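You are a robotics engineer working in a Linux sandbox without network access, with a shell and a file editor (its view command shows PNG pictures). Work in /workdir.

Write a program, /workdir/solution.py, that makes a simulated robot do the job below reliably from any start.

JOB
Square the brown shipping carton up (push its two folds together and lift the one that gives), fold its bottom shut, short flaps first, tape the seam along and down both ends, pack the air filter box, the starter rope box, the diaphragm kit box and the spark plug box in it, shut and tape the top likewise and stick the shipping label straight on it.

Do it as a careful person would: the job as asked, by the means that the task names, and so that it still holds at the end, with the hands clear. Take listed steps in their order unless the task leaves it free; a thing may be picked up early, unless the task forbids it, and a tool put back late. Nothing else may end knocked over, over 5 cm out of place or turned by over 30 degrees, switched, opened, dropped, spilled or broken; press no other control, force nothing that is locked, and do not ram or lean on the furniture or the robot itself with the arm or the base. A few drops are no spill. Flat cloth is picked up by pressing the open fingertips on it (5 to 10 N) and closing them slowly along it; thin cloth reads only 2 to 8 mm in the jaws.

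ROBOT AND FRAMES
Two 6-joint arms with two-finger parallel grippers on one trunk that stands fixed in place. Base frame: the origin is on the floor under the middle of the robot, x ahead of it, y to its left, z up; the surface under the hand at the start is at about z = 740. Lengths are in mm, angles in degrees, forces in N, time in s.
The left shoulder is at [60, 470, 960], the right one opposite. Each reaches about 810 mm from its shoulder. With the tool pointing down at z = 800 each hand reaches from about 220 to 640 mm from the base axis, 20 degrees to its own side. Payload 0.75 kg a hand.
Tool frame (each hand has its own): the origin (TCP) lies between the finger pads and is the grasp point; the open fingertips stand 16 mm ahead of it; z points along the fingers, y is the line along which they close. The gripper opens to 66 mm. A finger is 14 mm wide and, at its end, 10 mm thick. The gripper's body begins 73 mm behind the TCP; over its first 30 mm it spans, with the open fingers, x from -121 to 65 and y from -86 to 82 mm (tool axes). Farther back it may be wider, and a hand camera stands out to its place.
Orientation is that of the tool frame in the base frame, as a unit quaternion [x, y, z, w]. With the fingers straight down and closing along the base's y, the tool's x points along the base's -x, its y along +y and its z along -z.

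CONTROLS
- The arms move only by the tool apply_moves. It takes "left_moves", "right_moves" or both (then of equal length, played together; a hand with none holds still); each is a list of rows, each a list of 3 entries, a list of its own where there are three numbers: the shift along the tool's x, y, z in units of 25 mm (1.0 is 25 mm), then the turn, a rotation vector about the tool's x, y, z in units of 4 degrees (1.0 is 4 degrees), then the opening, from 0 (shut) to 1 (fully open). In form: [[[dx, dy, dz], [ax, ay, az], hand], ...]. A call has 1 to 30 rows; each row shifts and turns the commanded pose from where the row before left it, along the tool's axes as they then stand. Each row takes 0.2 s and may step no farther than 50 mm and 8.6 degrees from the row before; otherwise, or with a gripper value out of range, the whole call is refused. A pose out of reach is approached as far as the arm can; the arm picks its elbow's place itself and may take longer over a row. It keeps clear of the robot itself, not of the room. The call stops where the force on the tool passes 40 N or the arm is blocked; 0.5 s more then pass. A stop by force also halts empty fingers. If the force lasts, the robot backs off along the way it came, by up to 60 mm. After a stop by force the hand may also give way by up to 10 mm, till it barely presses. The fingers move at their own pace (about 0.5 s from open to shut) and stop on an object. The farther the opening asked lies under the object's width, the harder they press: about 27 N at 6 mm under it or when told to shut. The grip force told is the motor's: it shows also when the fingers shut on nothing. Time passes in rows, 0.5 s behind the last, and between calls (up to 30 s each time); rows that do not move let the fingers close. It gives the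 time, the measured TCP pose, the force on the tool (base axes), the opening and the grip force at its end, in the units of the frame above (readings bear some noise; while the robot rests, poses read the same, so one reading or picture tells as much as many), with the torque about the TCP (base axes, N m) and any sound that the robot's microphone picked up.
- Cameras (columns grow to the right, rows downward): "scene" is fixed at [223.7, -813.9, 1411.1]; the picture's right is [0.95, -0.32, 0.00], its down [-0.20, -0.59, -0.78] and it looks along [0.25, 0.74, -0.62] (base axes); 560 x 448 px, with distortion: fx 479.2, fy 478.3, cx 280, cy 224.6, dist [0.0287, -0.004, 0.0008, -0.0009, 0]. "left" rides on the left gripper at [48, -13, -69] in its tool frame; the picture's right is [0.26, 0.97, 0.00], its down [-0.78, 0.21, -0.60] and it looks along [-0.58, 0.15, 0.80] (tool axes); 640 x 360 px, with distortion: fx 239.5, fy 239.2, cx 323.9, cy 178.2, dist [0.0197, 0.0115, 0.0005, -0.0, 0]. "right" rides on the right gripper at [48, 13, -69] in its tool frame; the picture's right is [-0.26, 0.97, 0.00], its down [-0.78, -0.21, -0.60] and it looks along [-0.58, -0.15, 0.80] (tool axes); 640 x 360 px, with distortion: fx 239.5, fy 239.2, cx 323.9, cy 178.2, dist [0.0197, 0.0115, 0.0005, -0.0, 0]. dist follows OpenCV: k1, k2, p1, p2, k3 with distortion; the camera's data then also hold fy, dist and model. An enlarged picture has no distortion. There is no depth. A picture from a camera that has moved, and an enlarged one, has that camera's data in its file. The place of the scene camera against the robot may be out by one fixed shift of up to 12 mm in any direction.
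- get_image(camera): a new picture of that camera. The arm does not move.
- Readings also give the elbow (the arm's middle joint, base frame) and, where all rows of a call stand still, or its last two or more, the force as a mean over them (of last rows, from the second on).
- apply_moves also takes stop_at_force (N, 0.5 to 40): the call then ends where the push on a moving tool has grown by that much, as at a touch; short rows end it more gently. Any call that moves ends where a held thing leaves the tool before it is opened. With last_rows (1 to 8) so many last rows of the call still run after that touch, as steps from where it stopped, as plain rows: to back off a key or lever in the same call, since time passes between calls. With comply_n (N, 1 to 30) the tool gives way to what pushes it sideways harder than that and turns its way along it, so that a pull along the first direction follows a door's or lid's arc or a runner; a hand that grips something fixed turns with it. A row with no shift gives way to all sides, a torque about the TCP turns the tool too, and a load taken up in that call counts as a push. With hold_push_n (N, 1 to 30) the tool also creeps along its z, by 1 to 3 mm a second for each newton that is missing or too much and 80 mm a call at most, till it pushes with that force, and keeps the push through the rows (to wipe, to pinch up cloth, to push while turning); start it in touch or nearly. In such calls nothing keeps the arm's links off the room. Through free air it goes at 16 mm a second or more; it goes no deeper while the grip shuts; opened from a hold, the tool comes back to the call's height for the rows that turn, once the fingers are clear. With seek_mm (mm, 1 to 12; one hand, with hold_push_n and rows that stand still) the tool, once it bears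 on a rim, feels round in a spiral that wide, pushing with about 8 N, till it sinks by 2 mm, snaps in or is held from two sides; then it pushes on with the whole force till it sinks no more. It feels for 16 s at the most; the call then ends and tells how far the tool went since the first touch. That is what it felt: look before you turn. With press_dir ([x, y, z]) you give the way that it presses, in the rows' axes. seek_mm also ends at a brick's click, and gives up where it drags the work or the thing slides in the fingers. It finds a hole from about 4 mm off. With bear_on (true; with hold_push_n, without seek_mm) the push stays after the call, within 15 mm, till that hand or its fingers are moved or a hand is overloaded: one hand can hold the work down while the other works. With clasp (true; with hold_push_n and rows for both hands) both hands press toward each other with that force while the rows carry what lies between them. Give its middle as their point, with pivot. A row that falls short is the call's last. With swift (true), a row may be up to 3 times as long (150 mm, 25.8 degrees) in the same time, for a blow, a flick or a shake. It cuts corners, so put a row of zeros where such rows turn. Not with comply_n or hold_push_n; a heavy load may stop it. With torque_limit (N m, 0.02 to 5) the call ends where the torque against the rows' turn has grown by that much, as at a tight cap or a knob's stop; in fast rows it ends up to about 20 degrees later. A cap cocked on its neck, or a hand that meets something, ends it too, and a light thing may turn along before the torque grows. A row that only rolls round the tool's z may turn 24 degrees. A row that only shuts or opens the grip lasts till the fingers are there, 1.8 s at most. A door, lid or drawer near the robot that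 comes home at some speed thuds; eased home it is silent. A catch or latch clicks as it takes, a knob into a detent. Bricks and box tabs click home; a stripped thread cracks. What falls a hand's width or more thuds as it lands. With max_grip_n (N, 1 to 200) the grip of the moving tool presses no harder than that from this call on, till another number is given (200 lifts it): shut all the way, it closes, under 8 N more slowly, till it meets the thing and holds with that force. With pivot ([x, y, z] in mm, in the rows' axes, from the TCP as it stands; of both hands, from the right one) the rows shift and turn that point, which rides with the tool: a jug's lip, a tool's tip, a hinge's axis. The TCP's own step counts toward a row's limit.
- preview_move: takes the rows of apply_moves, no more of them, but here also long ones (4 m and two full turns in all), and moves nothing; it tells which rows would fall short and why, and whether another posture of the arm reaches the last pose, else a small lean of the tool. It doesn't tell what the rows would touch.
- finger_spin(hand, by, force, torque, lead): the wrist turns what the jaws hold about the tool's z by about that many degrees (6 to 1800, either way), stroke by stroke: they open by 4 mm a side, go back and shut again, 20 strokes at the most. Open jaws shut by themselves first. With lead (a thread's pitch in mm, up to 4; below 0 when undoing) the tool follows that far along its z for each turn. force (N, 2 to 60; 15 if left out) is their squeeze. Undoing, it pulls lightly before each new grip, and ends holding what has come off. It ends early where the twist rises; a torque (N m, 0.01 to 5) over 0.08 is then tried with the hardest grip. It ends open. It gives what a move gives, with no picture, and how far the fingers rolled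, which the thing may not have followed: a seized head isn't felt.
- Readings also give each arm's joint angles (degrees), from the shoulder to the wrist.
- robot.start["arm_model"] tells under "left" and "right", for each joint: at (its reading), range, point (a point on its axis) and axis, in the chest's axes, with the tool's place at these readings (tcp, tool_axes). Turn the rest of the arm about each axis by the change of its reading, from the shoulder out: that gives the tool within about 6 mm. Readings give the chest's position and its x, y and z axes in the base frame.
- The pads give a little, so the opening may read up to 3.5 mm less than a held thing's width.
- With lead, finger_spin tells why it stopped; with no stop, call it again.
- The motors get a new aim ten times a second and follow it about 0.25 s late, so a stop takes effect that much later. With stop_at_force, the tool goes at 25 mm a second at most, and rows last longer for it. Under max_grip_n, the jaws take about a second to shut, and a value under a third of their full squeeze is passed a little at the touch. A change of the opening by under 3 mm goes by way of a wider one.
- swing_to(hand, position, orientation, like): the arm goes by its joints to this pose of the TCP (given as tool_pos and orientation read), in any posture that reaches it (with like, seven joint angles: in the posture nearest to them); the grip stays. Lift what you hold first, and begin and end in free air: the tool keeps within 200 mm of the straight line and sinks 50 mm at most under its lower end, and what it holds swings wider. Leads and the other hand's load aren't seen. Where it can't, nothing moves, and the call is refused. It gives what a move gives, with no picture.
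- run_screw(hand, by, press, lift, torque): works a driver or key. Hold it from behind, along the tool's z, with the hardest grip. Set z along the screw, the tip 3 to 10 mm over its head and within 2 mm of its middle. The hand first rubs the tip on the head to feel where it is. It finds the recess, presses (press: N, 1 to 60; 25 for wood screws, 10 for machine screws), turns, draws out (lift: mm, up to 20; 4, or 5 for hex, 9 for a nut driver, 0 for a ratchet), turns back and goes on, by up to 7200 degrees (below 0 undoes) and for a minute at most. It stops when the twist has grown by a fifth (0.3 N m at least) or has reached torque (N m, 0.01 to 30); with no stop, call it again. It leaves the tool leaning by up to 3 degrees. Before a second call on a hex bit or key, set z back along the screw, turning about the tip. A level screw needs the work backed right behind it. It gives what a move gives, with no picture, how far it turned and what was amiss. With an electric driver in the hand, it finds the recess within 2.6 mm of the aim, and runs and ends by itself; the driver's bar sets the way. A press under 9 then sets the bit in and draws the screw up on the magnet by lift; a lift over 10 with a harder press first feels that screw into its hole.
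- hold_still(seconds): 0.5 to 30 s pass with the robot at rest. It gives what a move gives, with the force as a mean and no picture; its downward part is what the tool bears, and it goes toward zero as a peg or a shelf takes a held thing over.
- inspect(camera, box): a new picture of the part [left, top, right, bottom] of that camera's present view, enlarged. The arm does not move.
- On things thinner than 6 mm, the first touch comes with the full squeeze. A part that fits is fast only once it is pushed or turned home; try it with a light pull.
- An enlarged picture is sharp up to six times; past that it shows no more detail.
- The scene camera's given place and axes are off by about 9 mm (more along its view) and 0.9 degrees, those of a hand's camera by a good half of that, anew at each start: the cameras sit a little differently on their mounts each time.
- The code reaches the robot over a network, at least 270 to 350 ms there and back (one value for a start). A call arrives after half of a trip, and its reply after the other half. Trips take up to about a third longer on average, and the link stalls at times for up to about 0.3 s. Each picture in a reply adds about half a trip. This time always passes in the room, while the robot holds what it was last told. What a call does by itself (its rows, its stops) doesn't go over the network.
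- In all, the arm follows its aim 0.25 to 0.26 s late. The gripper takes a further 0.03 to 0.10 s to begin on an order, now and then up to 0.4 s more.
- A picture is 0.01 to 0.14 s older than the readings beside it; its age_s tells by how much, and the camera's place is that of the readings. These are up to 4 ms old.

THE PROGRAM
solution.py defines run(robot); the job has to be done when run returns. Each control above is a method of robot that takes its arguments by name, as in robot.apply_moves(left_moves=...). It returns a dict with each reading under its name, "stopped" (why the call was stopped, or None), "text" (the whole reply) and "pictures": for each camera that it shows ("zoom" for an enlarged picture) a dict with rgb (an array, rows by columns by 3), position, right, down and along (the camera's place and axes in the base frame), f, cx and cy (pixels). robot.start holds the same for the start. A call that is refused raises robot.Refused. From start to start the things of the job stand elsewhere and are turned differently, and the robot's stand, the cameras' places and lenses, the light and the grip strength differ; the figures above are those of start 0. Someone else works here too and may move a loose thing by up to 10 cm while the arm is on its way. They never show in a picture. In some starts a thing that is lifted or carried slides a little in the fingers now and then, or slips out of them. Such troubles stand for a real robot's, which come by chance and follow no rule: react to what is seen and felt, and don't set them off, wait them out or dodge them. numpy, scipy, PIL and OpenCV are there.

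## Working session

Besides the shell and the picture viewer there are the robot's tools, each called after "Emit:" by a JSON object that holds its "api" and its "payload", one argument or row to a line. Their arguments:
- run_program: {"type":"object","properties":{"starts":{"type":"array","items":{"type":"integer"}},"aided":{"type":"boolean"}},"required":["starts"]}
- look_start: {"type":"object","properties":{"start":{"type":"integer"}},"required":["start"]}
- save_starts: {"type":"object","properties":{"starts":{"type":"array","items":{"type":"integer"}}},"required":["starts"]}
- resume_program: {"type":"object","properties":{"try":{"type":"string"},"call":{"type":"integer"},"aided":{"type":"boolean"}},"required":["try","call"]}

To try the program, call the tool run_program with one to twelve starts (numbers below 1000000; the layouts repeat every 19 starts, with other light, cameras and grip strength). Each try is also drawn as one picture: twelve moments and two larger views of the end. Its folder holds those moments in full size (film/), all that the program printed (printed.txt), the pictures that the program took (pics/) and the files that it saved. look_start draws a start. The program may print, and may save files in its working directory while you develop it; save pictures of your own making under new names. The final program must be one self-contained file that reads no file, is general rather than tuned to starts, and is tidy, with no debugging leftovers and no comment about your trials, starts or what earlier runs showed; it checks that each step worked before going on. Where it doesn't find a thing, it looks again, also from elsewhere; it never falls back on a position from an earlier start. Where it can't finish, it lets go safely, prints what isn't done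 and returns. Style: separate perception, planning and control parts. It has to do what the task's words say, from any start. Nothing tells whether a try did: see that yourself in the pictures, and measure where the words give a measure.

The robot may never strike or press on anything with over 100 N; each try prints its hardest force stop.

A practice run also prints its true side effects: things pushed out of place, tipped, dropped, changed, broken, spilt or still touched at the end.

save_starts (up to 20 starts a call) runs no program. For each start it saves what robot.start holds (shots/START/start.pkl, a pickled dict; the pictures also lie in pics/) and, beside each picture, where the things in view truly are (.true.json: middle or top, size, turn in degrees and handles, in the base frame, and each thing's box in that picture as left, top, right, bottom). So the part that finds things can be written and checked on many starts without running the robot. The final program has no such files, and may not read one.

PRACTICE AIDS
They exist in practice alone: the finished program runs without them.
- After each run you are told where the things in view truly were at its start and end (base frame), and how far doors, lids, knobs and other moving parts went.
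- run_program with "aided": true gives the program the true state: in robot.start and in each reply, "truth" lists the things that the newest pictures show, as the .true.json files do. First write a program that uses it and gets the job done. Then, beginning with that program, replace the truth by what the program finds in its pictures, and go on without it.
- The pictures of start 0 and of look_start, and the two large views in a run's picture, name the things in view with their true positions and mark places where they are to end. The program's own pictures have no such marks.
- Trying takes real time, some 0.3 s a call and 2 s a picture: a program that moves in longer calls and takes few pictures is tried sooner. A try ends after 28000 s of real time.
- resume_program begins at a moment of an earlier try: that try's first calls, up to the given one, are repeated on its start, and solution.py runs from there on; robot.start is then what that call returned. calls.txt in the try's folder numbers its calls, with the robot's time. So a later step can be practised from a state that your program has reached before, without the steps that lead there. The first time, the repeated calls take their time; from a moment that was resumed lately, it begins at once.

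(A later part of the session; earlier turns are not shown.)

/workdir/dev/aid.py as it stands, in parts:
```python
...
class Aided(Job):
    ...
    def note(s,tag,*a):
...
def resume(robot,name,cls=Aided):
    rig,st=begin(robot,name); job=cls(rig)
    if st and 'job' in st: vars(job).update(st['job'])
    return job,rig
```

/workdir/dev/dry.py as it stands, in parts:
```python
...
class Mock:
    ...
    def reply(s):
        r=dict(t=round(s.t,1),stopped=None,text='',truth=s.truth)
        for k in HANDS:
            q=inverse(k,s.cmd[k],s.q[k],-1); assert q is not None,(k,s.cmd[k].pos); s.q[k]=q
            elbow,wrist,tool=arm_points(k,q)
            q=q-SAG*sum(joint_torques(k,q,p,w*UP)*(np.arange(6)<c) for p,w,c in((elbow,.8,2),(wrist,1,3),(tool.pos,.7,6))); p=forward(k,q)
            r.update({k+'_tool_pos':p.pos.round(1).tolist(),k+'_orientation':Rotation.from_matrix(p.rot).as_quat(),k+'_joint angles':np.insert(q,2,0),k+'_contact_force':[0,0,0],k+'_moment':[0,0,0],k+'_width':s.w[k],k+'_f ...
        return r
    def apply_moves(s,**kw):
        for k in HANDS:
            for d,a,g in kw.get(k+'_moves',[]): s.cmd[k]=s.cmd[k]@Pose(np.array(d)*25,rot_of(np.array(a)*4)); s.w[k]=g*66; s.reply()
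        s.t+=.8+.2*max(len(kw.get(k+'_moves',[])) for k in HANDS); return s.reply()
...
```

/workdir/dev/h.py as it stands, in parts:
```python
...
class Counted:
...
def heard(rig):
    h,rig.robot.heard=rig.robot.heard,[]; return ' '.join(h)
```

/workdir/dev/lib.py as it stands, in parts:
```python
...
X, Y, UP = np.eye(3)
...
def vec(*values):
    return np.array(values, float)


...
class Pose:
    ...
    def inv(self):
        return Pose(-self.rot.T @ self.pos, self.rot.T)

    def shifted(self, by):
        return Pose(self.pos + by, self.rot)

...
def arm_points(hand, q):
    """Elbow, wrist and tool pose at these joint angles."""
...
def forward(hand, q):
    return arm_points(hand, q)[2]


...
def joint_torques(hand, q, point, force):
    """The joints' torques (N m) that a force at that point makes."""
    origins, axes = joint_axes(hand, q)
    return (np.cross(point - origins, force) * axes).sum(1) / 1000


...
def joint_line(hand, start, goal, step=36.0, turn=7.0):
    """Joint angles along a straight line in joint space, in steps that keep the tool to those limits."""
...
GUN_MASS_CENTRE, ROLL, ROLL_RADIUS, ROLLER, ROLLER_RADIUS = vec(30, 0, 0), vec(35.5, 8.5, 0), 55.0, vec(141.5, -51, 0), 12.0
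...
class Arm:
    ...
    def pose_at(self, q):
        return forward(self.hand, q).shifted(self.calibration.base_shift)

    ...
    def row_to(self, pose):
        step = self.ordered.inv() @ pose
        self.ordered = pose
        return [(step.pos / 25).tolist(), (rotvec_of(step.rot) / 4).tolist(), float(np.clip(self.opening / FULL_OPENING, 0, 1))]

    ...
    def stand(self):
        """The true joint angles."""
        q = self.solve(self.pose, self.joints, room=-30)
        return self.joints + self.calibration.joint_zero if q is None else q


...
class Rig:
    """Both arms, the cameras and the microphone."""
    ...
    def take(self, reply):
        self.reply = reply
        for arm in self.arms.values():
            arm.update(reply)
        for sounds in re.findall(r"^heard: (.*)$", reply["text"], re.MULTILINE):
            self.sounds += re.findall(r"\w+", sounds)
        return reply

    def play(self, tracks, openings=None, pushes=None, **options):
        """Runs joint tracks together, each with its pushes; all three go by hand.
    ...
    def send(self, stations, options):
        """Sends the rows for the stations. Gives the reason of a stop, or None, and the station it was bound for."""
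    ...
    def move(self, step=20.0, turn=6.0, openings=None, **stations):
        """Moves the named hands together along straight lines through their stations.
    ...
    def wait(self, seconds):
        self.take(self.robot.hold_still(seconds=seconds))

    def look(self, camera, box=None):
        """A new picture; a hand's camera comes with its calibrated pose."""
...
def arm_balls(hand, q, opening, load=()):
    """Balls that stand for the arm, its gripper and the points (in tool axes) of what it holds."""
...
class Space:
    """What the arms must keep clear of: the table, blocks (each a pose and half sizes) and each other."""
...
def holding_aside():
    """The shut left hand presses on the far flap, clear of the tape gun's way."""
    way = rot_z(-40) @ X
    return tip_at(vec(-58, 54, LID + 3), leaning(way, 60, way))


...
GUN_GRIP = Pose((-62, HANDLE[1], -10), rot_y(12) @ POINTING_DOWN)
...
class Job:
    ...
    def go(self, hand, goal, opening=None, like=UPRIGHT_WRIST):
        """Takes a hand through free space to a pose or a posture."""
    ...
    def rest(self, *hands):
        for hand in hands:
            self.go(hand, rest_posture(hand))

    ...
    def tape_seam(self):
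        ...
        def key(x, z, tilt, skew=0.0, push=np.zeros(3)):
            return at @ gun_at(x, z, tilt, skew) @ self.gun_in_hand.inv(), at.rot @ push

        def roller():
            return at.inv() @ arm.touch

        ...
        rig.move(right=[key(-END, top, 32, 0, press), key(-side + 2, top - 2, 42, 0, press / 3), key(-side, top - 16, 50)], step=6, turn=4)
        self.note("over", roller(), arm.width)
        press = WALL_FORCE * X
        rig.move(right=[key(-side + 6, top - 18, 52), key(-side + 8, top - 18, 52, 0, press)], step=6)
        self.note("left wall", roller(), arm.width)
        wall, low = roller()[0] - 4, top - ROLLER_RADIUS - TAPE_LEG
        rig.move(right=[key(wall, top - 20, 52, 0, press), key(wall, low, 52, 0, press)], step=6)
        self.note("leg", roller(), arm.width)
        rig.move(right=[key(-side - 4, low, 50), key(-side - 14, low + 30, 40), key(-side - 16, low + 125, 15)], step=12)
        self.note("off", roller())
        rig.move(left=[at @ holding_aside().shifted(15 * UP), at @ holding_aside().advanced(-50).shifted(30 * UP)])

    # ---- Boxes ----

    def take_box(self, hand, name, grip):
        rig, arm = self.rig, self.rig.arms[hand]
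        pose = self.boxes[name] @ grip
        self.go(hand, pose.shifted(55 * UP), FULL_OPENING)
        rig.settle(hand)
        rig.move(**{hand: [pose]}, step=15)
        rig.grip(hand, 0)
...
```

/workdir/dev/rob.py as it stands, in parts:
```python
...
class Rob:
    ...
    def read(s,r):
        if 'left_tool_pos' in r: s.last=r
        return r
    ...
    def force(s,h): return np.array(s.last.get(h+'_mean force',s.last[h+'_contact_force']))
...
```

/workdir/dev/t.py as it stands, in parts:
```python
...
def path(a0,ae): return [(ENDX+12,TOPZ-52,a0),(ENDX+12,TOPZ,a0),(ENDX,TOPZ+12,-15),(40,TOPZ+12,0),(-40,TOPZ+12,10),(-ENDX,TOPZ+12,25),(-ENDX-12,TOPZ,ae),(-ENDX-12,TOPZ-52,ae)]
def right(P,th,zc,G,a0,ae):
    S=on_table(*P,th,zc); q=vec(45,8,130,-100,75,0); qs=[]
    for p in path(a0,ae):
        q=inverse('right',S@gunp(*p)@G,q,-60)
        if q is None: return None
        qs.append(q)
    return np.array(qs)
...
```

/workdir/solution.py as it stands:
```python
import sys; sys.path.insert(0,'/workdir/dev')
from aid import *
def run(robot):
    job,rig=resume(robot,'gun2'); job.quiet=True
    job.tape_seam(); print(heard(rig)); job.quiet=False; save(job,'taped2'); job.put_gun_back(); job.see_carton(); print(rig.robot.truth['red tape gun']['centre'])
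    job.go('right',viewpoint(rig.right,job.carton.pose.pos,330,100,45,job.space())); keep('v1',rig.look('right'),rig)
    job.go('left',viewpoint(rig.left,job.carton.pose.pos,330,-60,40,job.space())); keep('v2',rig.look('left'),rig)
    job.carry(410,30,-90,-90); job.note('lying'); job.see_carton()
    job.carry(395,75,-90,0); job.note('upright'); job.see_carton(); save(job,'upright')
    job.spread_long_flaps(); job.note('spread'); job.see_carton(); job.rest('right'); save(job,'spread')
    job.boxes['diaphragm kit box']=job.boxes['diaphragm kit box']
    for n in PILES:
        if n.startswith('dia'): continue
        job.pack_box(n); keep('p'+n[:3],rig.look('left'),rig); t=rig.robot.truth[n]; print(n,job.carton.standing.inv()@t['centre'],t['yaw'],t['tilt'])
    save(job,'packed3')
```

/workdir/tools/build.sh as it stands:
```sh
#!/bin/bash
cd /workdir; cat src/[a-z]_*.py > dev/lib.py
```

View /workdir/v/a.png

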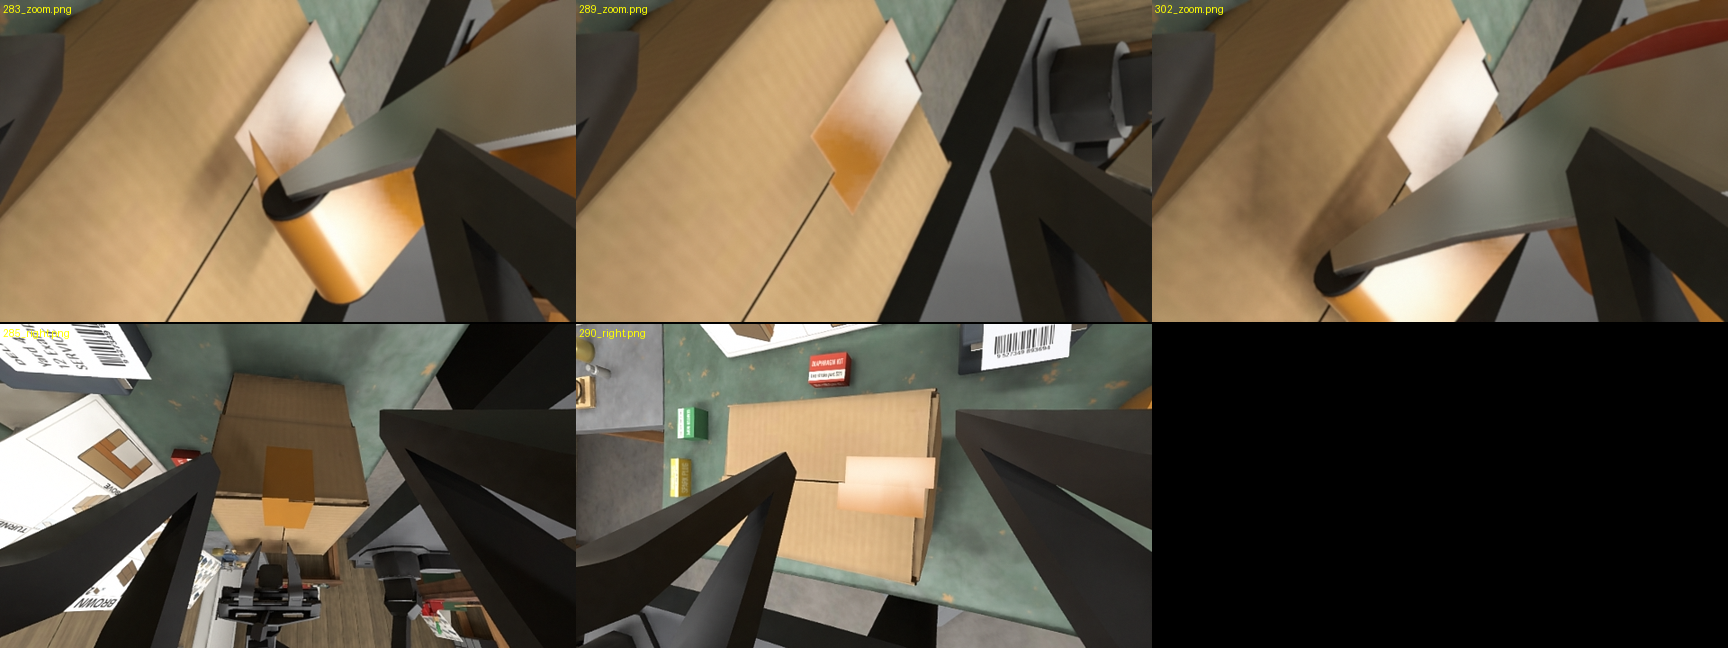

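```bash
cd /workdir; python3 - <<'E'
p='src/f_job.py'; s=open(p).read()
old=s[s.index("        rig.move(right=[key(-side - 4, low, 50), key(-side - 14"):s.index("    # ---- Boxes ----")]
new='''        rig.move(right=[key(wall, low, 52), key(-side - 10, low, 52)], step=6)
        rig.move(left=[at @ holding_aside().shifted(15 * UP), at @ holding_aside().shifted(vec(-15, 45, 45))], step=12)
        self.rest("left")
        self.note("off", roller())
        rig.play({"right": joint_line("right", arm.aim, arm.aim - vec(0, 16, 0, 0, 0, 0))})
        self.note("up", roller(), arm.aim)

'''
s=s.replace(old,new)
open(p,'w').write(s)
E
sed -i "s/job.tape_seam(); print(heard(rig)); job.quiet=False;/job.tape_seam(); print(heard(rig)); job.quiet=False; job.note('taped');/" solution.py
sh tools/build.sh; cd dev; cat > dry2.py <<'E'
import lib,numpy as np
_p=lib.Rig.play
def p(s,tracks,*a,**k):
    if len(s.right.load):
        sp=lib.Space([],s.arms.values())
        for h,t in tracks.items():
          print('play',h,len(t)); other='left' if h=='right' else 'right'; A=s.arms[h]
          for q in t[::max(1,len(t)//4)]+[t[-1]]:
            pts,r=lib.arm_balls(h,q,A.opening,A.load); o,ro=sp.arms[other]; D=lib.cdist(pts,o)-r[:,None]-ro; i,j=np.unravel_index(D.argmin(),D.shape)
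            print('  ',q.round(),A.pose_at(q).pos.round(),round(D.min()),i,len(pts),j,len(o),pts[i].round(),o[j].round())
    return _p(s,tracks,*a,**k)
lib.Rig.play=p
import runpy,sys
sys.argv=['dry.py']+sys.argv[1:]
runpy.run_path('dry.py')
E
python3 dry2.py 038_start14 gun2 2>&1 | awk '/CK taped2/{exit} {print}' | tail -28
```

```text
   [  80.   61.   43. -113.   48. -117.] [ 321.  222. 1009.] 29 62 125 42 77 [ 400.  107. 1000.] [392. 131. 986.]
   [  80.   61.   43. -113.   48. -117.] [ 321.  222. 1009.] 29 62 125 42 77 [ 400.  107. 1000.] [392. 131. 986.]
play left 7
   [29. 38. 77. 67. 65. 75.] [462.  61. 937.] 26 42 77 62 125 [392. 131. 994.] [ 400.  107. 1000.]
   [29. 37. 77. 66. 66. 76.] [462.  61. 945.] 20 42 77 64 125 [ 392.  131. 1001.] [ 388.  131. 1021.]
   [27. 37. 75. 66. 67. 77.] [469.  68. 951.] 19 42 77 64 125 [ 399.  138. 1007.] [ 388.  131. 1021.]
   [26. 37. 74. 65. 69. 78.] [475.  75. 957.] 24 42 77 64 125 [ 406.  144. 1013.] [ 388.  131. 1021.]
   [25. 37. 72. 64. 70. 78.] [482.  82. 963.] 32 42 77 64 125 [ 412.  151. 1019.] [ 388.  131. 1021.]
   [24. 37. 71. 64. 71. 79.] [489.  88. 969.] 41 42 77 64 125 [ 419.  158. 1025.] [ 388.  131. 1021.]
   [23. 38. 69. 63. 73. 80.] [495.  95. 975.] 52 42 77 64 125 [ 426.  165. 1031.] [ 388.  131. 1021.]
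   [23. 38. 69. 63. 73. 80.] [495.  95. 975.] 52 42 77 64 125 [ 426.  165. 1031.] [ 388.  131. 1021.]
play left 15
   [22. 35. 71. 59. 74. 75.] [494. 117. 981.] 57 42 77 66 125 [ 422.  188. 1033.] [ 373.  161. 1022.]
   [17. 25. 79. 48. 76. 60.] [483. 188. 997.] 87 42 77 2 125 [ 411.  265. 1038.] [ 337.  226. 1013.]
   [12. 15. 87. 36. 78. 44.] [ 461.  266. 1010.] 102 48 77 100 125 [ 397.  288. 1082.] [ 296.  282. 1075.]
   [ 7.  4. 95. 23. 81. 28.] [ 427.  347. 1022.] 99 44 77 100 125 [ 381.  321. 1106.] [ 296.  282. 1075.]
   [  2.  -7. 104.   9.  83.  10.] [ 379.  428. 1033.] 114 34 77 100 125 [ 371.  354. 1119.] [ 296.  282. 1075.]
   [ -2. -15. 110.   0.  85.  -2.] [ 339.  480. 1040.] 119 34 77 98 125 [ 317.  396. 1113.] [ 289.  294. 1057.]
play right 6
   [  80.   58.   43. -113.   48. -117.] [ 321.  218. 1043.] 112 98 125 34 77 [ 289.  289. 1094.] [ 317.  396. 1113.]
   [  80.   56.   43. -113.   48. -117.] [ 320.  214. 1076.] 118 98 125 35 77 [ 287.  282. 1130.] [ 317.  396. 1138.]
   [  80.   53.   43. -113.   48. -117.] [ 319.  208. 1110.] 130 98 125 35 77 [ 286.  273. 1167.] [ 317.  396. 1138.]
   [  80.   50.   43. -113.   48. -117.] [ 318.  200. 1143.] 151 98 125 35 77 [ 284.  263. 1202.] [ 317.  396. 1138.]
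   [  80.   48.   43. -113.   48. -117.] [ 316.  191. 1175.] 179 98 125 35 77 [ 282.  251. 1237.] [ 317.  396. 1138.]
   [  80.   45.   43. -113.   48. -117.] [ 314.  180. 1207.] 202 98 125 63 77 [ 279.  238. 1272.] [ 265.  477. 1246.]
   [  80.   45.   43. -113.   48. -117.] [ 314.  180. 1207.] 202 98 125 63 77 [ 279.  238. 1272.] [ 265.  477. 1246.]

taped [ -2. -15. 110.   0.  85.  -2.] [  80.   45.   43. -113.   48. -117.]
```

```bash
cd /workdir; python3 - <<'E'
p='src/f_job.py'; s=open(p).read()
s=s.replace("key(-side - 10, low, 52)], step=6)","key(-side - 6, low, 52)], step=6)")
s=s.replace("rig.move(left=[at @ holding_aside().shifted(15 * UP), at @ holding_aside().shifted(vec(-15, 45, 45))], step=12)","rig.move(left=[at @ holding_aside().shifted(by) for by in (vec(0, 0, 0), vec(0, 8, 10), vec(-15, 45, 45))], step=12)")
s=s.replace("vec(0, 16, 0, 0, 0, 0)","vec(0, 13, 0, 0, 0, 0)")
open(p,'w').write(s)
E
sh tools/build.sh; cd dev; python3 dry.py 038_start14 gun2 2>&1 | tail -1
```

```text
dry ok, t 300 call 185
```

Emit:
{"api": "resume_program", "payload": {
  "try": "038_start14",
  "call": 185,
  "aided": true
}}

```text
start 14: the program crashed; ended at 495 s after 26 calls; force stops 4, the hardest at 40 N; side effects: parcel gun is still touched; picture: runs/045_start14/film.png
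truly, at the start (base frame, mm): brown shipping carton middle [405.0, 55.0, 742.0], turned -90.0 degrees; air filter box middle [289.0, 320.0, 757.0], turned -90.0 degrees; brown shipping carton inside top [360.0, 55.0, 818.0], turned -90.0 degrees; starter rope box middle [523.0, 217.0, 755.0], turned -177.0 degrees; diaphragm kit box middle [615.0, 103.0, 751.0], turned -94.0 degrees; spark plug box middle [427.0, 308.0, 753.0], turned 22.0 degrees; shipping label middle [605.0, -170.0, 815.0], turned -90.0 degrees; brown shipping carton back bottom flap middle [316.0, -95.0, 751.0], turned to 0.0 degrees (shut 90.0, open 0.0); brown shipping carton back wall middle [405.0, -95.0, 751.0], turned to 178.0 degrees (shut 90.0, open 0.0); brown shipping carton back top flap middle [494.0, -95.0, 751.0], turned to 0.0 degrees (shut 90.0, open 0.0); brown shipping carton front bottom flap middle [316.0, 55.0, 742.0], turned to 0.0 degrees (shut 90.0, open 0.0); brown shipping carton left bottom flap middle [320.0, 90.0, 748.0], turned to 0.0 degrees (shut 90.0, open 0.0); brown shipping carton left wall middle [405.0, 90.0, 748.0], turned to 2.0 degrees (shut 90.0, open 0.0); brown shipping carton front top flap middle [494.0, 55.0, 742.0], turned to 0.0 degrees (shut 90.0, open 0.0); brown shipping carton left top flap middle [490.0, 90.0, 748.0], turned to 0.0 degrees (shut 90.0, open 0.0); red tape gun middle [449.0, -346.0, 769.0], turned 10.0 degrees
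truly, at the end (base frame, mm): brown shipping carton middle [370.0, -59.0, 866.0], turned -63.0 degrees; air filter box middle [307.0, 460.0, 757.0], turned 1.0 degrees; brown shipping carton inside top [438.0, -24.0, 911.0], turned -63.0 degrees; starter rope box middle [539.0, 451.0, 755.0], turned -180.0 degrees; diaphragm kit box middle [615.0, 103.0, 751.0], turned -94.0 degrees; spark plug box middle [417.0, 490.0, 753.0], turned 1.0 degrees; red tape gun middle [338.0, 163.0, 949.0], turned -62.0 degrees; brown shipping carton left wall middle [389.0, 73.0, 866.0], turned to 87.4 degrees (shut 90.0, open 0.0); brown shipping carton left bottom flap middle [405.0, 38.0, 913.0], turned to 90.0 degrees (shut 90.0, open 0.0); brown shipping carton left top flap middle [389.0, 73.0, 782.0], turned to 0.0 degrees (shut 90.0, open 0.0); brown shipping carton front bottom flap middle [404.0, -42.0, 917.0], turned to 90.3 degrees (shut 90.0, open 0.0); brown shipping carton back bottom flap middle [476.0, -12.0, 917.0], turned to 90.3 degrees (shut 90.0, open 0.0); brown shipping carton back wall middle [510.0, 5.0, 866.0], turned to 92.6 degrees (shut 90.0, open 0.0); brown shipping carton front top flap middle [371.0, -58.0, 778.0], turned to 2.1 degrees (shut 90.0, open 0.0); brown shipping carton back top flap middle [509.0, 5.0, 778.0], turned to 0.9 degrees (shut 90.0, open 0.0); brown shipping carton right bottom flap middle [475.0, -92.0, 913.0], turned to 90.0 degrees (shut 90.0, open 0.0)
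truly, parts that move: brown shipping carton back bottom flap turns from 90 (shut) to 0 (open) degrees: 0 at the start, 0 to 90.3 on the way, 90.3 at the end; brown shipping carton back wall turns from 90 (shut) to 0 (open) degrees: 178 at the start, 92.5 to 178 on the way, 92.6 at the end; brown shipping carton back top flap turns from 90 (shut) to 0 (open) degrees: 0 at the start, -0.3 to 0.9 on the way, 0.9 at the end; brown shipping carton front bottom flap turns from 90 (shut) to 0 (open) degrees: 0 at the start, 0 to 90.3 on the way, 90.3 at the end; brown shipping carton left bottom flap turns from 90 (shut) to 0 (open) degrees: 0 at the start, 0 to 90 on the way, 90 at the end; brown shipping carton left wall turns from 90 (shut) to 0 (open) degrees: 2 at the start, 2 to 87.5 on the way, 87.4 at the end; brown shipping carton front top flap turns from 90 (shut) to 0 (open) degrees: 0 at the start, 0 to 2.1 on the way, 2.1 at the end; brown shipping carton left top flap turns from 90 (shut) to 0 (open) degrees: 0 at the start, 0 to 0 on the way, 0 at the end
resumed 038_start14/ck_gun2.pkl
Traceback (most recent call last):
  File "solution.py", line 5, in run
    job.tape_seam(); print(heard(rig)); job.quiet=False; job.note('taped'); save(job,'taped2'); job.put_gun_back(); job.see_carton(); print(rig.robot.truth['red tape gun']['centre'])
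    ~~~~~~~~~~~~~^^
  File "/workdir/dev/lib.py", line 1361, in tape_seam
    rig.play({"right": joint_line("right", arm.aim, arm.aim - vec(0, 13, 0, 0, 0, 0))})
    ~~~~~~~~^^^^^^^^^^^^^^^^^^^^^^^^^^^^^^^^^^^^^^^^^^^^^^^^^^^^^^^^^^^^^^^^^^^^^^^^^^^
  File "/workdir/dev/lib.py", line 735, in play
    raise Stopped(stopped)
lib.Stopped: stopped in row 4 (right hand): the force on the tool passed its limit at 40 N (the readings are from after the stop); the commanded pose is now the measured one
```

```bash
cd /workdir; grep -v "stops so far" runs/045_start14/log.txt | tail -16 | cut -c1-250; grep -n "Retract\|friction" -r dev/*.py | head -5
```

```text
   heard: rip, rip
#199 apply_moves {} rows=[3] t=471.2 L[468.2, 65.7, 938.0] F[1.4, 0.2, 25.7] w0.0 R[314.4, 214.2, 1058.3] F[0.3, 21.0, -7.7] w22.6 stop=None
   heard: rip
#200 apply_moves {} rows=[10] t=474.1 L[468.3, 65.8, 938.0] F[1.3, -1.9, 24.7] w0.0 R[317.3, 212.2, 1012.0] F[-1.9, 3.6, -1.8] w22.9 stop=None
   heard: rip
#201 apply_moves {} rows=[4] t=475.7 L[468.4, 65.9, 938.0] F[1.5, -0.5, 25.1] w0.0 R[305.9, 227.6, 1012.4] F[-3.0, -11.5, -2.4] w22.9 stop=None
#202 apply_moves {} rows=[8] t=478.1 L[499.2, 99.9, 980.2] F[1.2, -0.4, -4.0] w0.0 R[305.9, 227.8, 1012.7] F[-1.0, -10.2, -3.3] w22.9 stop=None
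#203 apply_moves {} rows=[29] t=484.8 L[338.0, 477.4, 1039.7] F[4.6, 0.1, 1.4] w0.0 R[305.6, 228.1, 1012.6] F[-1.0, -5.9, -3.0] w22.9 stop=None
#204 apply_moves {} rows=[6] t=486.6 L[337.3, 478.0, 1039.5] F[0.7, 0.7, 0.2] w0.0 R[307.2, 226.2, 1006.2] F[0.2, 1.7, -4.0] w22.9 stop=stopped in row 5 (right hand): the force on the tool passed its limit at 40 N (the readings are from after the sto
#205 apply_moves {} rows=[1] t=487.6 L[335.8, 478.6, 1042.4] F[3.8, -0.2, -1.2] w0.0 R[307.2, 226.2, 1005.9] F[-1.1, -0.7, -3.8] w22.9 stop=None
#206 apply_moves {} rows=[5] t=489.0 L[335.8, 478.6, 1042.5] F[2.3, -0.7, 1.3] w0.0 R[306.7, 223.7, 993.3] F[0.2, 0.2, -4.3] w22.9 stop=stopped in row 4 (right hand): the force on the tool passed its limit at 40 N (the readings are from after the sto
#207 apply_moves {} rows=[1] t=490.0 L[336.6, 478.7, 1042.3] F[1.0, 0.6, 0.6] w0.0 R[306.7, 223.6, 992.6] F[-0.2, 0.0, -3.6] w22.9 stop=None
#208 apply_moves {} rows=[6] t=491.6 L[336.7, 478.7, 1042.1] F[-0.5, -0.7, -0.7] w0.0 R[306.6, 222.5, 987.7] F[-0.2, -1.8, -2.9] w22.9 stop=stopped in row 4 (right hand): the force on the tool passed its limit at 40 N (the readings are from after the
#209 apply_moves {} rows=[1] t=492.6 L[336.3, 477.7, 1042.0] F[-1.7, 0.8, -0.8] w0.0 R[306.6, 222.5, 987.2] F[-0.2, -1.1, -3.1] w22.9 stop=None
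#210 apply_moves {} rows=[6] t=494.1 L[335.8, 477.6, 1042.1] F[-2.6, 0.1, -2.1] w0.0 R[306.2, 220.4, 979.6] F[0.1, 0.3, -3.7] w22.9 stop=stopped in row 4 (right hand): the force on the tool passed its limit at 40 N (the readings are from after the st
#211 apply_moves {} rows=[1] t=495.1 L[336.4, 478.3, 1042.0] F[-1.2, -0.6, 0.1] w0.0 R[306.3, 220.4, 979.2] F[-0.3, -1.4, -2.9] w22.9 stop=None
dev/lib.py:568:# The joints' stiffness (N m a degree), their friction (degrees), and the sag and added friction
dev/lib.py:589:        self.lean = np.zeros(6)           # the share of each joint's friction that the order makes up for
dev/lib.py:646:        """The pose to order so that the joints, with their sag and friction, go from last to q.
dev/lib.py:648:        The idle joints are left to their friction.
dev/lib.py:678:    When a stretched arm raises its shoulder and bends its elbow at once, their friction reads
```

```bash
cd /workdir; cp solution.py dev/exp_pack.py; cat > solution.py <<'E'
import sys; sys.path.insert(0,'/workdir/dev')
from aid import *
import lib
def run(robot):
    job,rig=resume(robot,'gun2'); a=rig.right; Z=np.zeros(3)
    lib.eased=lambda s,g,p:[(g,p,())]
    Q=vec(10,30,43,-113,48,-117); H=vec(10,0,100,-113,48,-117)
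    job.go('right',H)
    def test(tag,d2,d3,n,lean3=None):
        st=[{a:(q,Z,())} for q in joint_line('right',a.aim,Q,step=20)]
        s,_=rig.send(st,{})
        if s: print('ext stop',end=' '); rig.send([{a:(q,Z,())} for q in joint_line('right',a.aim,Q,step=6)],{})
        if lean3 is not None: a.lean[2]=lean3
        f0=a.force.copy()
        a.push=vec(0,0,1e-6)
        s,k=rig.send([{a:(Q+vec(0,d2,d3,0,0,0)*i/n,Z,())} for i in range(1,n+1)],{})
        print(tag,d2,d3,n,lean3,f0.round(),a.force.round(),(s or '')[:18],(a.stand-Q)[1:3].round(1))
    for n in (4,8,16,30): test('J2',-8,0,n,-1)
    for n in (8,30): test('J2',-8,0,n,0)
    for n in (4,8,16): test('J2+',-8,-3,n)
    for n in (4,8,16): test('J3',0,10,n)
    for n in (4,8,16): test('J3+',2,10,n)
    for n in (4,12,30): test('both',-5,10,n)
    for n in (12,): test('up',-8,5,n)
E
echo
```

```text
(no output)
```

Emit:
{"api": "resume_program", "payload": {
  "try": "038_start14",
  "call": 185,
  "aided": true
}}

```text
start 14: the program ran to its end; ended at 537 s after 39 calls; force stops 0; side effects: parcel back bottom is still touched; parcel front bottom is still touched; parcel gun is still touched; picture: runs/046_start14/film.png
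truly, at the start (base frame, mm): brown shipping carton middle [405.0, 55.0, 742.0], turned -90.0 degrees; air filter box middle [289.0, 320.0, 757.0], turned -90.0 degrees; brown shipping carton inside top [360.0, 55.0, 818.0], turned -90.0 degrees; starter rope box middle [523.0, 217.0, 755.0], turned -177.0 degrees; diaphragm kit box middle [615.0, 103.0, 751.0], turned -94.0 degrees; spark plug box middle [427.0, 308.0, 753.0], turned 22.0 degrees; shipping label middle [605.0, -170.0, 815.0], turned -90.0 degrees; brown shipping carton back bottom flap middle [316.0, -95.0, 751.0], turned to 0.0 degrees (shut 90.0, open 0.0); brown shipping carton back wall middle [405.0, -95.0, 751.0], turned to 178.0 degrees (shut 90.0, open 0.0); brown shipping carton back top flap middle [494.0, -95.0, 751.0], turned to 0.0 degrees (shut 90.0, open 0.0); brown shipping carton front bottom flap middle [316.0, 55.0, 742.0], turned to 0.0 degrees (shut 90.0, open 0.0); brown shipping carton left bottom flap middle [320.0, 90.0, 748.0], turned to 0.0 degrees (shut 90.0, open 0.0); brown shipping carton left wall middle [405.0, 90.0, 748.0], turned to 2.0 degrees (shut 90.0, open 0.0); brown shipping carton front top flap middle [494.0, 55.0, 742.0], turned to 0.0 degrees (shut 90.0, open 0.0); brown shipping carton left top flap middle [490.0, 90.0, 748.0], turned to 0.0 degrees (shut 90.0, open 0.0); red tape gun middle [449.0, -346.0, 769.0], turned 10.0 degrees
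truly, at the end (base frame, mm): brown shipping carton middle [369.0, -60.0, 866.0], turned -63.0 degrees; air filter box middle [307.0, 460.0, 757.0], turned 1.0 degrees; brown shipping carton inside top [438.0, -25.0, 911.0], turned -63.0 degrees; starter rope box middle [539.0, 451.0, 755.0], turned -180.0 degrees; diaphragm kit box middle [615.0, 103.0, 751.0], turned -94.0 degrees; spark plug box middle [417.0, 490.0, 753.0], turned 1.0 degrees; shipping label middle [605.0, -170.0, 815.0], turned -90.0 degrees; brown shipping carton left bottom flap middle [404.0, 37.0, 913.0], turned to 90.0 degrees (shut 90.0, open 0.0); brown shipping carton front bottom flap middle [403.0, -42.0, 917.0], turned to 90.3 degrees (shut 90.0, open 0.0); brown shipping carton back bottom flap middle [475.0, -13.0, 917.0], turned to 90.3 degrees (shut 90.0, open 0.0); red tape gun middle [610.0, -534.0, 1377.0], turned -100.0 degrees; brown shipping carton left wall middle [388.0, 72.0, 866.0], turned to 87.4 degrees (shut 90.0, open 0.0); brown shipping carton back wall middle [509.0, 5.0, 866.0], turned to 92.6 degrees (shut 90.0, open 0.0); brown shipping carton right bottom flap middle [474.0, -92.0, 913.0], turned to 90.0 degrees (shut 90.0, open 0.0); brown shipping carton right wall middle [490.0, -127.0, 866.0], turned to 87.4 degrees (shut 90.0, open 0.0); brown shipping carton left top flap middle [388.0, 72.0, 781.0], turned to 0.0 degrees (shut 90.0, open 0.0)
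truly, parts that move: brown shipping carton back bottom flap turns from 90 (shut) to 0 (open) degrees: 0 at the start, 0 to 90.3 on the way, 90.3 at the end; brown shipping carton back wall turns from 90 (shut) to 0 (open) degrees: 178 at the start, 92.5 to 178 on the way, 92.6 at the end; brown shipping carton back top flap turns from 90 (shut) to 0 (open) degrees: 0 at the start, 0 to 0 on the way, 0 at the end; brown shipping carton front bottom flap turns from 90 (shut) to 0 (open) degrees: 0 at the start, 0 to 90.3 on the way, 90.3 at the end; brown shipping carton left bottom flap turns from 90 (shut) to 0 (open) degrees: 0 at the start, 0 to 90 on the way, 90 at the end; brown shipping carton left wall turns from 90 (shut) to 0 (open) degrees: 2 at the start, 2 to 87.5 on the way, 87.4 at the end; brown shipping carton front top flap turns from 90 (shut) to 0 (open) degrees: 0 at the start, 0 to 0 on the way, 0 at the end; brown shipping carton left top flap turns from 90 (shut) to 0 (open) degrees: 0 at the start, 0 to 0 on the way, 0 at the end
resumed 038_start14/ck_gun2.pkl
J2 -8 0 4 -1 [-9. -1. -8.] [ 7.  2. -0.]  [-9.2  1.1]
J2 -8 0 8 -1 [-4. -0. -5.] [ 9.  0. -1.]  [-9.3  1.3]
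J2 -8 0 16 -1 [ 1.  0. -1.] [ 8.  2. -0.]  [-9.4  1.6]
J2 -8 0 30 -1 [-2. -0. -2.] [ 4.  1. -5.]  [-9.1  1.5]
J2 -8 0 8 0 [-8. -1. -8.] [ 7.  2. -4.]  [-9.3  1.9]
J2 -8 0 30 0 [-1.  0. -2.] [ 4.  0. -5.]  [-8.8  1.6]
J2+ -8 -3 4 None [-2. -1. -4.] [ 2.  1. -6.]  [-9.5 -0.7]
J2+ -8 -3 8 None [-0.  0. -3.] [ 3.  0. -3.]  [-9.8 -0.5]
J2+ -8 -3 16 None [ 1.  0. -2.] [ 6.  1. -2.]  [-9.2 -1.7]
J3 0 10 4 None [ 2. -1. -1.] [ 3.  0. -2.]  [-0.6 11.3]
J3 0 10 8 None [-7. -3. -7.] [ 5.  1. -2.]  [-0.6 11.8]
J3 0 10 16 None [-6. -1. -8.] [-0. -1. -3.]  [-0.5 11.2]
J3+ 2 10 4 None [-9. -2. -8.] [ 1. -0. -2.]  [ 1.4 10.7]
J3+ 2 10 8 None [ 3.  1. -6.] [-1. -1. -2.]  [ 1.3 10.9]
J3+ 2 10 16 None [ 3.  1. -6.] [ 0.  0. -2.]  [ 1.3 10.9]
both -5 10 4 None [ 2.  1. -6.] [12.  2. -0.]  [-5.6 10.9]
both -5 10 12 None [-9. -2. -8.] [12.  2. -0.]  [-5.4 10.8]
both -5 10 30 None [-10.  -2.  -8.] [12.  2. -1.]  [-5.6 10.9]
up -8 5 12 None [-8. -1. -8.] [12.  2.  0.]  [-8.8  6.3]
```

```bash
cd /workdir; cat > solution.py <<'E'
import sys; sys.path.insert(0,'/workdir/dev')
from aid import *
import lib
def run(robot):
    rig=Rig(Counted(robot,203)); a=rig.right; q=a.joints.copy(); print(q,a.force)
    def step(d,n=2):
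        nonlocal q
        a.ordered=forward('right',q); a.opening=0
        rows=[a.row_to(forward('right',q+np.array(d)*i/n)) for i in range(1,n+1)]; q=q+d
        r=rig.take(rig.robot.apply_moves(right_moves=rows)); print(q[:3].round(1),a.joints.round(1),a.read.pos.round(),a.force.round(),np.round(r['right_moment'],1),(r['stopped'] or '')[:50],heard(rig))
        if r['stopped']: q=a.joints.copy()
        return r['stopped']
    for k in range(10):
        if step(vec(0,-1,0,0,0,0)): break
    rig.look('scene'); rig.look('right')
    for k in range(4):
        if step(vec(0,0,-2,0,0,0)): break
    rig.look('left')
    for k in range(4):
        if step(vec(0,-2,0,0,0,0)): break
E
echo
```

```text
(no output)
```

Emit:
{"api": "resume_program", "payload": {
  "try": "045_start14",
  "call": 203,
  "aided": true
}}

```text
start 14: the program ran to its end; ended at 505 s after 19 calls; force stops 2, the hardest at 40 N; side effects: parcel gun is still touched; picture: runs/047_start14/film.png
truly, at the start (base frame, mm): brown shipping carton middle [405.0, 55.0, 742.0], turned -90.0 degrees; air filter box middle [289.0, 320.0, 757.0], turned -90.0 degrees; brown shipping carton inside top [360.0, 55.0, 818.0], turned -90.0 degrees; starter rope box middle [523.0, 217.0, 755.0], turned -177.0 degrees; diaphragm kit box middle [615.0, 103.0, 751.0], turned -94.0 degrees; spark plug box middle [427.0, 308.0, 753.0], turned 22.0 degrees; shipping label middle [605.0, -170.0, 815.0], turned -90.0 degrees; brown shipping carton back bottom flap middle [316.0, -95.0, 751.0], turned to 0.0 degrees (shut 90.0, open 0.0); brown shipping carton back wall middle [405.0, -95.0, 751.0], turned to 178.0 degrees (shut 90.0, open 0.0); brown shipping carton back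 top flap middle [494.0, -95.0, 751.0], turned to 0.0 degrees (shut 90.0, open 0.0); brown shipping carton front bottom flap middle [316.0, 55.0, 742.0], turned to 0.0 degrees (shut 90.0, open 0.0); brown shipping carton left bottom flap middle [320.0, 90.0, 748.0], turned to 0.0 degrees (shut 90.0, open 0.0); brown shipping carton left wall middle [405.0, 90.0, 748.0], turned to 2.0 degrees (shut 90.0, open 0.0); brown shipping carton front top flap middle [494.0, 55.0, 742.0], turned to 0.0 degrees (shut 90.0, open 0.0); brown shipping carton left top flap middle [490.0, 90.0, 748.0], turned to 0.0 degrees (shut 90.0, open 0.0); red tape gun middle [449.0, -346.0, 769.0], turned 10.0 degrees
truly, at the end (base frame, mm): brown shipping carton middle [370.0, -59.0, 866.0], turned -63.0 degrees; air filter box middle [307.0, 460.0, 757.0], turned 1.0 degrees; starter rope box middle [539.0, 451.0, 755.0], turned -180.0 degrees; diaphragm kit box middle [615.0, 103.0, 751.0], turned -94.0 degrees; spark plug box middle [417.0, 490.0, 753.0], turned 1.0 degrees; red tape gun middle [334.0, 181.0, 1038.0], turned -53.0 degrees; brown shipping carton left bottom flap middle [405.0, 38.0, 913.0], turned to 90.0 degrees (shut 90.0, open 0.0); brown shipping carton left wall middle [389.0, 73.0, 866.0], turned to 87.4 degrees (shut 90.0, open 0.0); brown shipping carton front bottom flap middle [404.0, -42.0, 917.0], turned to 90.3 degrees (shut 90.0, open 0.0); brown shipping carton back bottom flap middle [476.0, -12.0, 917.0], turned to 90.3 degrees (shut 90.0, open 0.0); brown shipping carton left top flap middle [389.0, 73.0, 782.0], turned to 0.0 degrees (shut 90.0, open 0.0); brown shipping carton front top flap middle [371.0, -59.0, 778.0], turned to 2.0 degrees (shut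 90.0, open 0.0); brown shipping carton back top flap middle [509.0, 5.0, 778.0], turned to 0.6 degrees (shut 90.0, open 0.0)
truly, parts that move: brown shipping carton back bottom flap turns from 90 (shut) to 0 (open) degrees: 0 at the start, 0 to 90.3 on the way, 90.3 at the end; brown shipping carton back wall turns from 90 (shut) to 0 (open) degrees: 178 at the start, 92.5 to 178 on the way, 92.6 at the end; brown shipping carton back top flap turns from 90 (shut) to 0 (open) degrees: 0 at the start, -0.5 to 0.6 on the way, 0.6 at the end; brown shipping carton front bottom flap turns from 90 (shut) to 0 (open) degrees: 0 at the start, 0 to 90.3 on the way, 90.3 at the end; brown shipping carton left bottom flap turns from 90 (shut) to 0 (open) degrees: 0 at the start, 0 to 90 on the way, 90 at the end; brown shipping carton left wall turns from 90 (shut) to 0 (open) degrees: 2 at the start, 2 to 87.5 on the way, 87.4 at the end; brown shipping carton front top flap turns from 90 (shut) to 0 (open) degrees: 0 at the start, 0 to 2 on the way, 2 at the end; brown shipping carton left top flap turns from 90 (shut) to 0 (open) degrees: 0 at the start, 0 to 0 on the way, 0 at the end
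[  80.8   59.8   44.8 -116.4   46.9 -111.3] [-0.7 -7.6 -2.8]
[80.8 58.8 44.8] [  80.8   59.8   44.7 -116.3   46.8 -111.7] [ 306.  228. 1012.] [ 0.  5. -4.] [ 0.3  0.2 -0.1]  
[80.8 57.8 44.8] [  80.8   59.8   44.7 -116.3   46.7 -111.7] [ 305.  228. 1013.] [ 0.  2. -6.] [ 0.3  0.2 -0.1]  
[80.8 56.8 44.8] [  80.8   59.7   44.5 -116.    46.7 -111.9] [ 305.  228. 1015.] [ 1.  4. -9.] [0.3 0.1 0.1]  
[80.8 55.8 44.8] [  80.8   59.7   44.4 -116.1   46.6 -111.9] [ 305.  228. 1016.] [  2.  12. -11.] [ 0.3  0.2 -0.1]  
[80.8 54.8 44.8] [  80.9   59.6   43.7 -115.7   46.6 -112.3] [ 305.  229. 1021.] [  2.  12. -12.] [0.3 0.1 0.1]  
[80.8 53.8 44.8] [  80.9   59.5   43.7 -115.9   46.6 -112.3] [ 304.  229. 1022.] [  4.  27. -14.] [ 0.3  0.1 -0.1]  
[80.8 52.8 44.8] [  81.1   59.5   43.7 -115.8   46.8 -112.4] [ 302.  229. 1023.] [  6.  29. -17.] [0.2 0.1 0.1]  
[80.8 51.8 44.8] [  81.1   59.5   43.7 -115.4   46.5 -111.1] [ 302.  230. 1022.] [ 0.  2. -3.] [ 0.3  0.  -0. ] stopped in row 2 (right hand): the force on the to 
[81.1 59.5 41.7] [  81.1   59.5   42.8 -115.4   46.5 -110.6] [ 302.  230. 1029.] [-2. -9. -3.] [ 0.3  0.1 -0.1]  
[81.1 59.5 39.7] [  81.1   59.5   40.2 -115.2   46.5 -110.7] [ 303.  231. 1048.] [ -2. -12.  -3.] [0.2 0.1 0.1]  
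[81.1 59.5 37.7] [  81.1   59.5   38.4 -114.9   46.4 -110.9] [ 303.  231. 1061.] [-1. -6. -4.] [ 0.3  0.2 -0.1]  
[81.1 59.5 35.7] [  81.1   59.7   35.6 -115.    46.5 -111. ] [ 303.  232. 1080.] [ -2. -12.  -4.] [0.3 0.1 0. ]  
[81.1 57.5 35.7] [  81.1   59.7   35.5 -115.    46.5 -111. ] [ 303.  231. 1081.] [ 0.  3. -6.] [0.2 0.2 0. ]  
[81.1 55.5 35.7] [  81.1   59.7   35.9 -115.3   46.4 -110.6] [ 302.  232. 1079.] [  3.  15. -11.] [0.2 0.1 0.1]  
[81.1 53.5 35.7] [  81.2   59.6   35.8 -115.4   46.4 -110.6] [ 301.  232. 1081.] [  4.  24. -14.] [0.2 0.  0. ]  
[81.1 51.5 35.7] [  81.2   59.6   36.2 -115.    46.4 -109.4] [ 301.  232. 1077.] [ 0.  5. -4.] [ 0.3  0.  -0.1] stopped in row 2 (right hand): the force on the to
```

```bash
cd /workdir; cat > solution.py <<'E'
import sys; sys.path.insert(0,'/workdir/dev')
from aid import *
import lib
def run(robot):
    rig=Rig(Counted(robot,203)); a=rig.right; q=a.joints.copy()-vec(0,0.8,0,0,0,0); G=GUN_GRIP.inv()@GUN_MASS_CENTRE
    def load():
        e,w,t=arm_points('right',a.joints); f=lambda p,m:abs(joint_torques('right',a.joints,p,m*UP)[1])
        return f(e,.8)+f(w,1)+f(t.pos,.7),f(t@G,4.5)
    def step(d,n=2):
        nonlocal q
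        a.ordered=forward('right',q); a.opening=0
        rows=[a.row_to(forward('right',q+np.array(d)*i/n)) for i in range(1,n+1)]; q=q+d
        r=rig.take(rig.robot.apply_moves(right_moves=rows))
        if r['stopped']: print(r['stopped'][:50]); q=a.joints.copy()
    def probe():
        l=load(); o=[(rig.reply['t'],a.joints[1])]; step(vec(0,-5,0,0,0,0),2); o.append((rig.reply['t'],a.joints[1]))
        for k in range(2): rig.wait(.5); o.append((rig.reply['t'],a.joints[1]))
        o=np.array(o); print(a.joints[1:5].round(),f'{l[0]:.3f} {l[1]:.2f} {10.5*l[0]+l[1]:.1f}',(o-o[0])[1:].T.round(1).tolist(),a.force.round(),a.read.pos.round(),heard(rig)); step(vec(0,5,0,0,0,0),3)
    step(vec(0,0,-20,0,0,0),10); probe()
    for k in range(6): step(vec(0,0,0,0,12,0),3); probe()
    for k in range(4): step(vec(0,-3,10,0,0,0),12); probe()
E
echo
```

```text
(no output)
```

Emit:
{"api": "resume_program", "payload": {
  "try": "045_start14",
  "call": 203,
  "aided": true
}}

```text
start 14: the program ran to its end; ended at 567 s after 55 calls; force stops 0; side effects: parcel gun is still touched; picture: runs/048_start14/film.png
truly, at the start (base frame, mm): brown shipping carton middle [405.0, 55.0, 742.0], turned -90.0 degrees; air filter box middle [289.0, 320.0, 757.0], turned -90.0 degrees; brown shipping carton inside top [360.0, 55.0, 818.0], turned -90.0 degrees; starter rope box middle [523.0, 217.0, 755.0], turned -177.0 degrees; diaphragm kit box middle [615.0, 103.0, 751.0], turned -94.0 degrees; spark plug box middle [427.0, 308.0, 753.0], turned 22.0 degrees; shipping label middle [605.0, -170.0, 815.0], turned -90.0 degrees; brown shipping carton back bottom flap middle [316.0, -95.0, 751.0], turned to 0.0 degrees (shut 90.0, open 0.0); brown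 shipping carton back wall middle [405.0, -95.0, 751.0], turned to 178.0 degrees (shut 90.0, open 0.0); brown shipping carton back top flap middle [494.0, -95.0, 751.0], turned to 0.0 degrees (shut 90.0, open 0.0); brown shipping carton front bottom flap middle [316.0, 55.0, 742.0], turned to 0.0 degrees (shut 90.0, open 0.0); brown shipping carton left bottom flap middle [320.0, 90.0, 748.0], turned to 0.0 degrees (shut 90.0, open 0.0); brown shipping carton left wall middle [405.0, 90.0, 748.0], turned to 2.0 degrees (shut 90.0, open 0.0); brown shipping carton front top flap middle [494.0, 55.0, 742.0], turned to 0.0 degrees (shut 90.0, open 0.0); brown shipping carton left top flap middle [490.0, 90.0, 748.0], turned to 0.0 degrees (shut 90.0, open 0.0); red tape gun middle [449.0, -346.0, 769.0], turned 10.0 degrees
truly, at the end (base frame, mm): brown shipping carton middle [409.0, -279.0, 866.0], turned -8.0 degrees; air filter box middle [307.0, 460.0, 757.0], turned 1.0 degrees; starter rope box middle [539.0, 451.0, 755.0], turned -180.0 degrees; diaphragm kit box middle [615.0, 103.0, 751.0], turned -94.0 degrees; spark plug box middle [417.0, 490.0, 753.0], turned 1.0 degrees; shipping label middle [605.0, -170.0, 815.0], turned -90.0 degrees; red tape gun middle [272.0, -45.0, 1027.0], turned -94.0 degrees; brown shipping carton left bottom flap middle [349.0, -195.0, 913.0], turned to 89.8 degrees (shut 90.0, open 0.0); brown shipping carton back bottom flap middle [431.0, -166.0, 917.0], turned to 90.0 degrees (shut 90.0, open 0.0); brown shipping carton left wall middle [312.0, -188.0, 866.0], turned to 87.4 degrees (shut 90.0, open 0.0); brown shipping carton back wall middle [436.0, -128.0, 866.0], turned to 92.6 degrees (shut 90.0, open 0.0); brown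 shipping carton front bottom flap middle [414.0, -241.0, 917.0], turned to 90.1 degrees (shut 90.0, open 0.0); brown shipping carton left top flap middle [312.0, -188.0, 781.0], turned to 0.0 degrees (shut 90.0, open 0.0); brown shipping carton back top flap middle [437.0, -127.0, 778.0], turned to -1.4 degrees (shut 90.0, open 0.0)
truly, parts that move: brown shipping carton back bottom flap turns from 90 (shut) to 0 (open) degrees: 0 at the start, 0 to 90.3 on the way, 90 at the end; brown shipping carton back wall turns from 90 (shut) to 0 (open) degrees: 178 at the start, 92.6 to 178 on the way, 92.6 at the end; brown shipping carton back top flap turns from 90 (shut) to 0 (open) degrees: 0 at the start, -9 to 0.6 on the way, -1.4 at the end; brown shipping carton front bottom flap turns from 90 (shut) to 0 (open) degrees: 0 at the start, 0 to 90.3 on the way, 90.1 at the end; brown shipping carton left bottom flap turns from 90 (shut) to 0 (open) degrees: 0 at the start, 0 to 90 on the way, 89.8 at the end; brown shipping carton left wall turns from 90 (shut) to 0 (open) degrees: 2 at the start, 2 to 87.4 on the way, 87.4 at the end; brown shipping carton front top flap turns from 90 (shut) to 0 (open) degrees: 0 at the start, 0 to 15.4 on the way, 2.6 at the end; brown shipping carton left top flap turns from 90 (shut) to 0 (open) degrees: 0 at the start, 0 to 0 on the way, 0 at the end
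[  63.   14. -112.   44.] 1.333 3.03 17.0 [[1.4, 2.7, 4.0], [0.2, 0.1, 0.1]] [ 1.  3. -9.] [ 297.  216. 1193.] 204:snap
[  63.   18. -115.   57.] 1.309 2.88 16.6 [[1.2, 2.5, 3.8], [0.0, -0.1, -0.1]] [  3.  20. -12.] [ 315.  186. 1177.] 
[  64.   13. -116.   68.] 1.281 2.71 16.2 [[1.2, 2.5, 3.8], [0.3, 0.3, 0.2]] [ 0.  3. -9.] [ 323.  138. 1204.] 
stopped in row 2 (right hand): the arm was blocked
[  65.   19. -116.   81.] 1.255 2.54 15.7 [[1.7, 3.0, 4.3], [0.0, 0.1, 0.1]] [-0. -1. -3.] [ 329.  112. 1157.] 
[  67.   19. -116.   93.] 1.256 2.46 15.6 [[1.3, 2.6, 3.9], [-2.5, -2.7, -2.8]] [ 1.  8. -7.] [ 325.   76. 1135.] 
[  66.   19. -117.  105.] 1.224 2.31 15.2 [[1.2, 2.5, 3.8], [-2.0, -2.0, -2.1]] [ 0.  3. -7.] [ 314.   36. 1132.] 
[  66.   19. -117.  117.] 1.196 2.19 14.7 [[1.2, 2.5, 3.8], [-1.7, -1.8, -1.8]] [ 0.  3. -7.] [ 292.    1. 1122.] 
[  62.   30. -116.  118.] 1.191 2.15 14.7 [[1.3, 2.6, 3.9], [-2.1, -2.1, -2.1]] [ 1.  8. -6.] [ 292.    5. 1116.] 
[  60.   39. -117.  118.] 1.183 2.09 14.5 [[1.2, 2.5, 3.8], [-2.1, -2.2, -2.2]] [-0. 11. -6.] [ 288.   10. 1103.] 
[  57.   50. -116.  118.] 1.163 2.04 14.3 [[1.2, 2.5, 3.8], [-2.6, -2.7, -2.7]] [-2.  6. -6.] [ 286.    9. 1090.] 
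[  54.   60. -116.  118.] 1.138 1.97 13.9 [[1.4, 2.7, 4.0], [-3.7, -3.9, -3.9]] [-0. 11. -7.] [ 288.    1. 1079.]
```

```bash
cd /workdir; cat > solution.py <<'E'
import sys; sys.path.insert(0,'/workdir/dev')
from aid import *
import lib
def run(robot):
    job,rig=resume(robot,'gun2'); a=rig.right; Z=np.zeros(3); G=GUN_GRIP.inv()@GUN_MASS_CENTRE
    lib.eased=lambda s,g,p:[(g,p,())]
    def load(q):
        e,w,t=arm_points('right',q); f=lambda p,m:abs(joint_torques('right',q,p,m*UP)[1])
        return 10.5*(f(e,.8)+f(w,1)+f(t.pos,.7))+f(t@G,4.5)
    job.go('right',vec(10,0,100,-113,48,-117))
    for j2,j3,j5 in ((30,50,48),(34,50,48),(38,50,48),(45,70,48),(42,50,48),(46,50,48),(50,50,48)):
        Q=vec(10,j2,j3,-113,j5,-117)
        for n in (12,4):
            s,_=rig.send([{a:(q,Z,())} for q in joint_line('right',a.aim,Q,step=20)],{})
            d0=a.stand[1]-j2
            s,k=rig.send([{a:(Q+vec(0,-12,0,0,0,0)*i/n,Z,())} for i in range(1,n+1)],{})
            print(j2,j3,n,f'{load(Q):.1f} {d0:.1f}',a.force.round(),(s or '')[11:40],(a.stand-Q)[1:3].round(1))
            if s: break
E
echo
```

```text
(no output)
```

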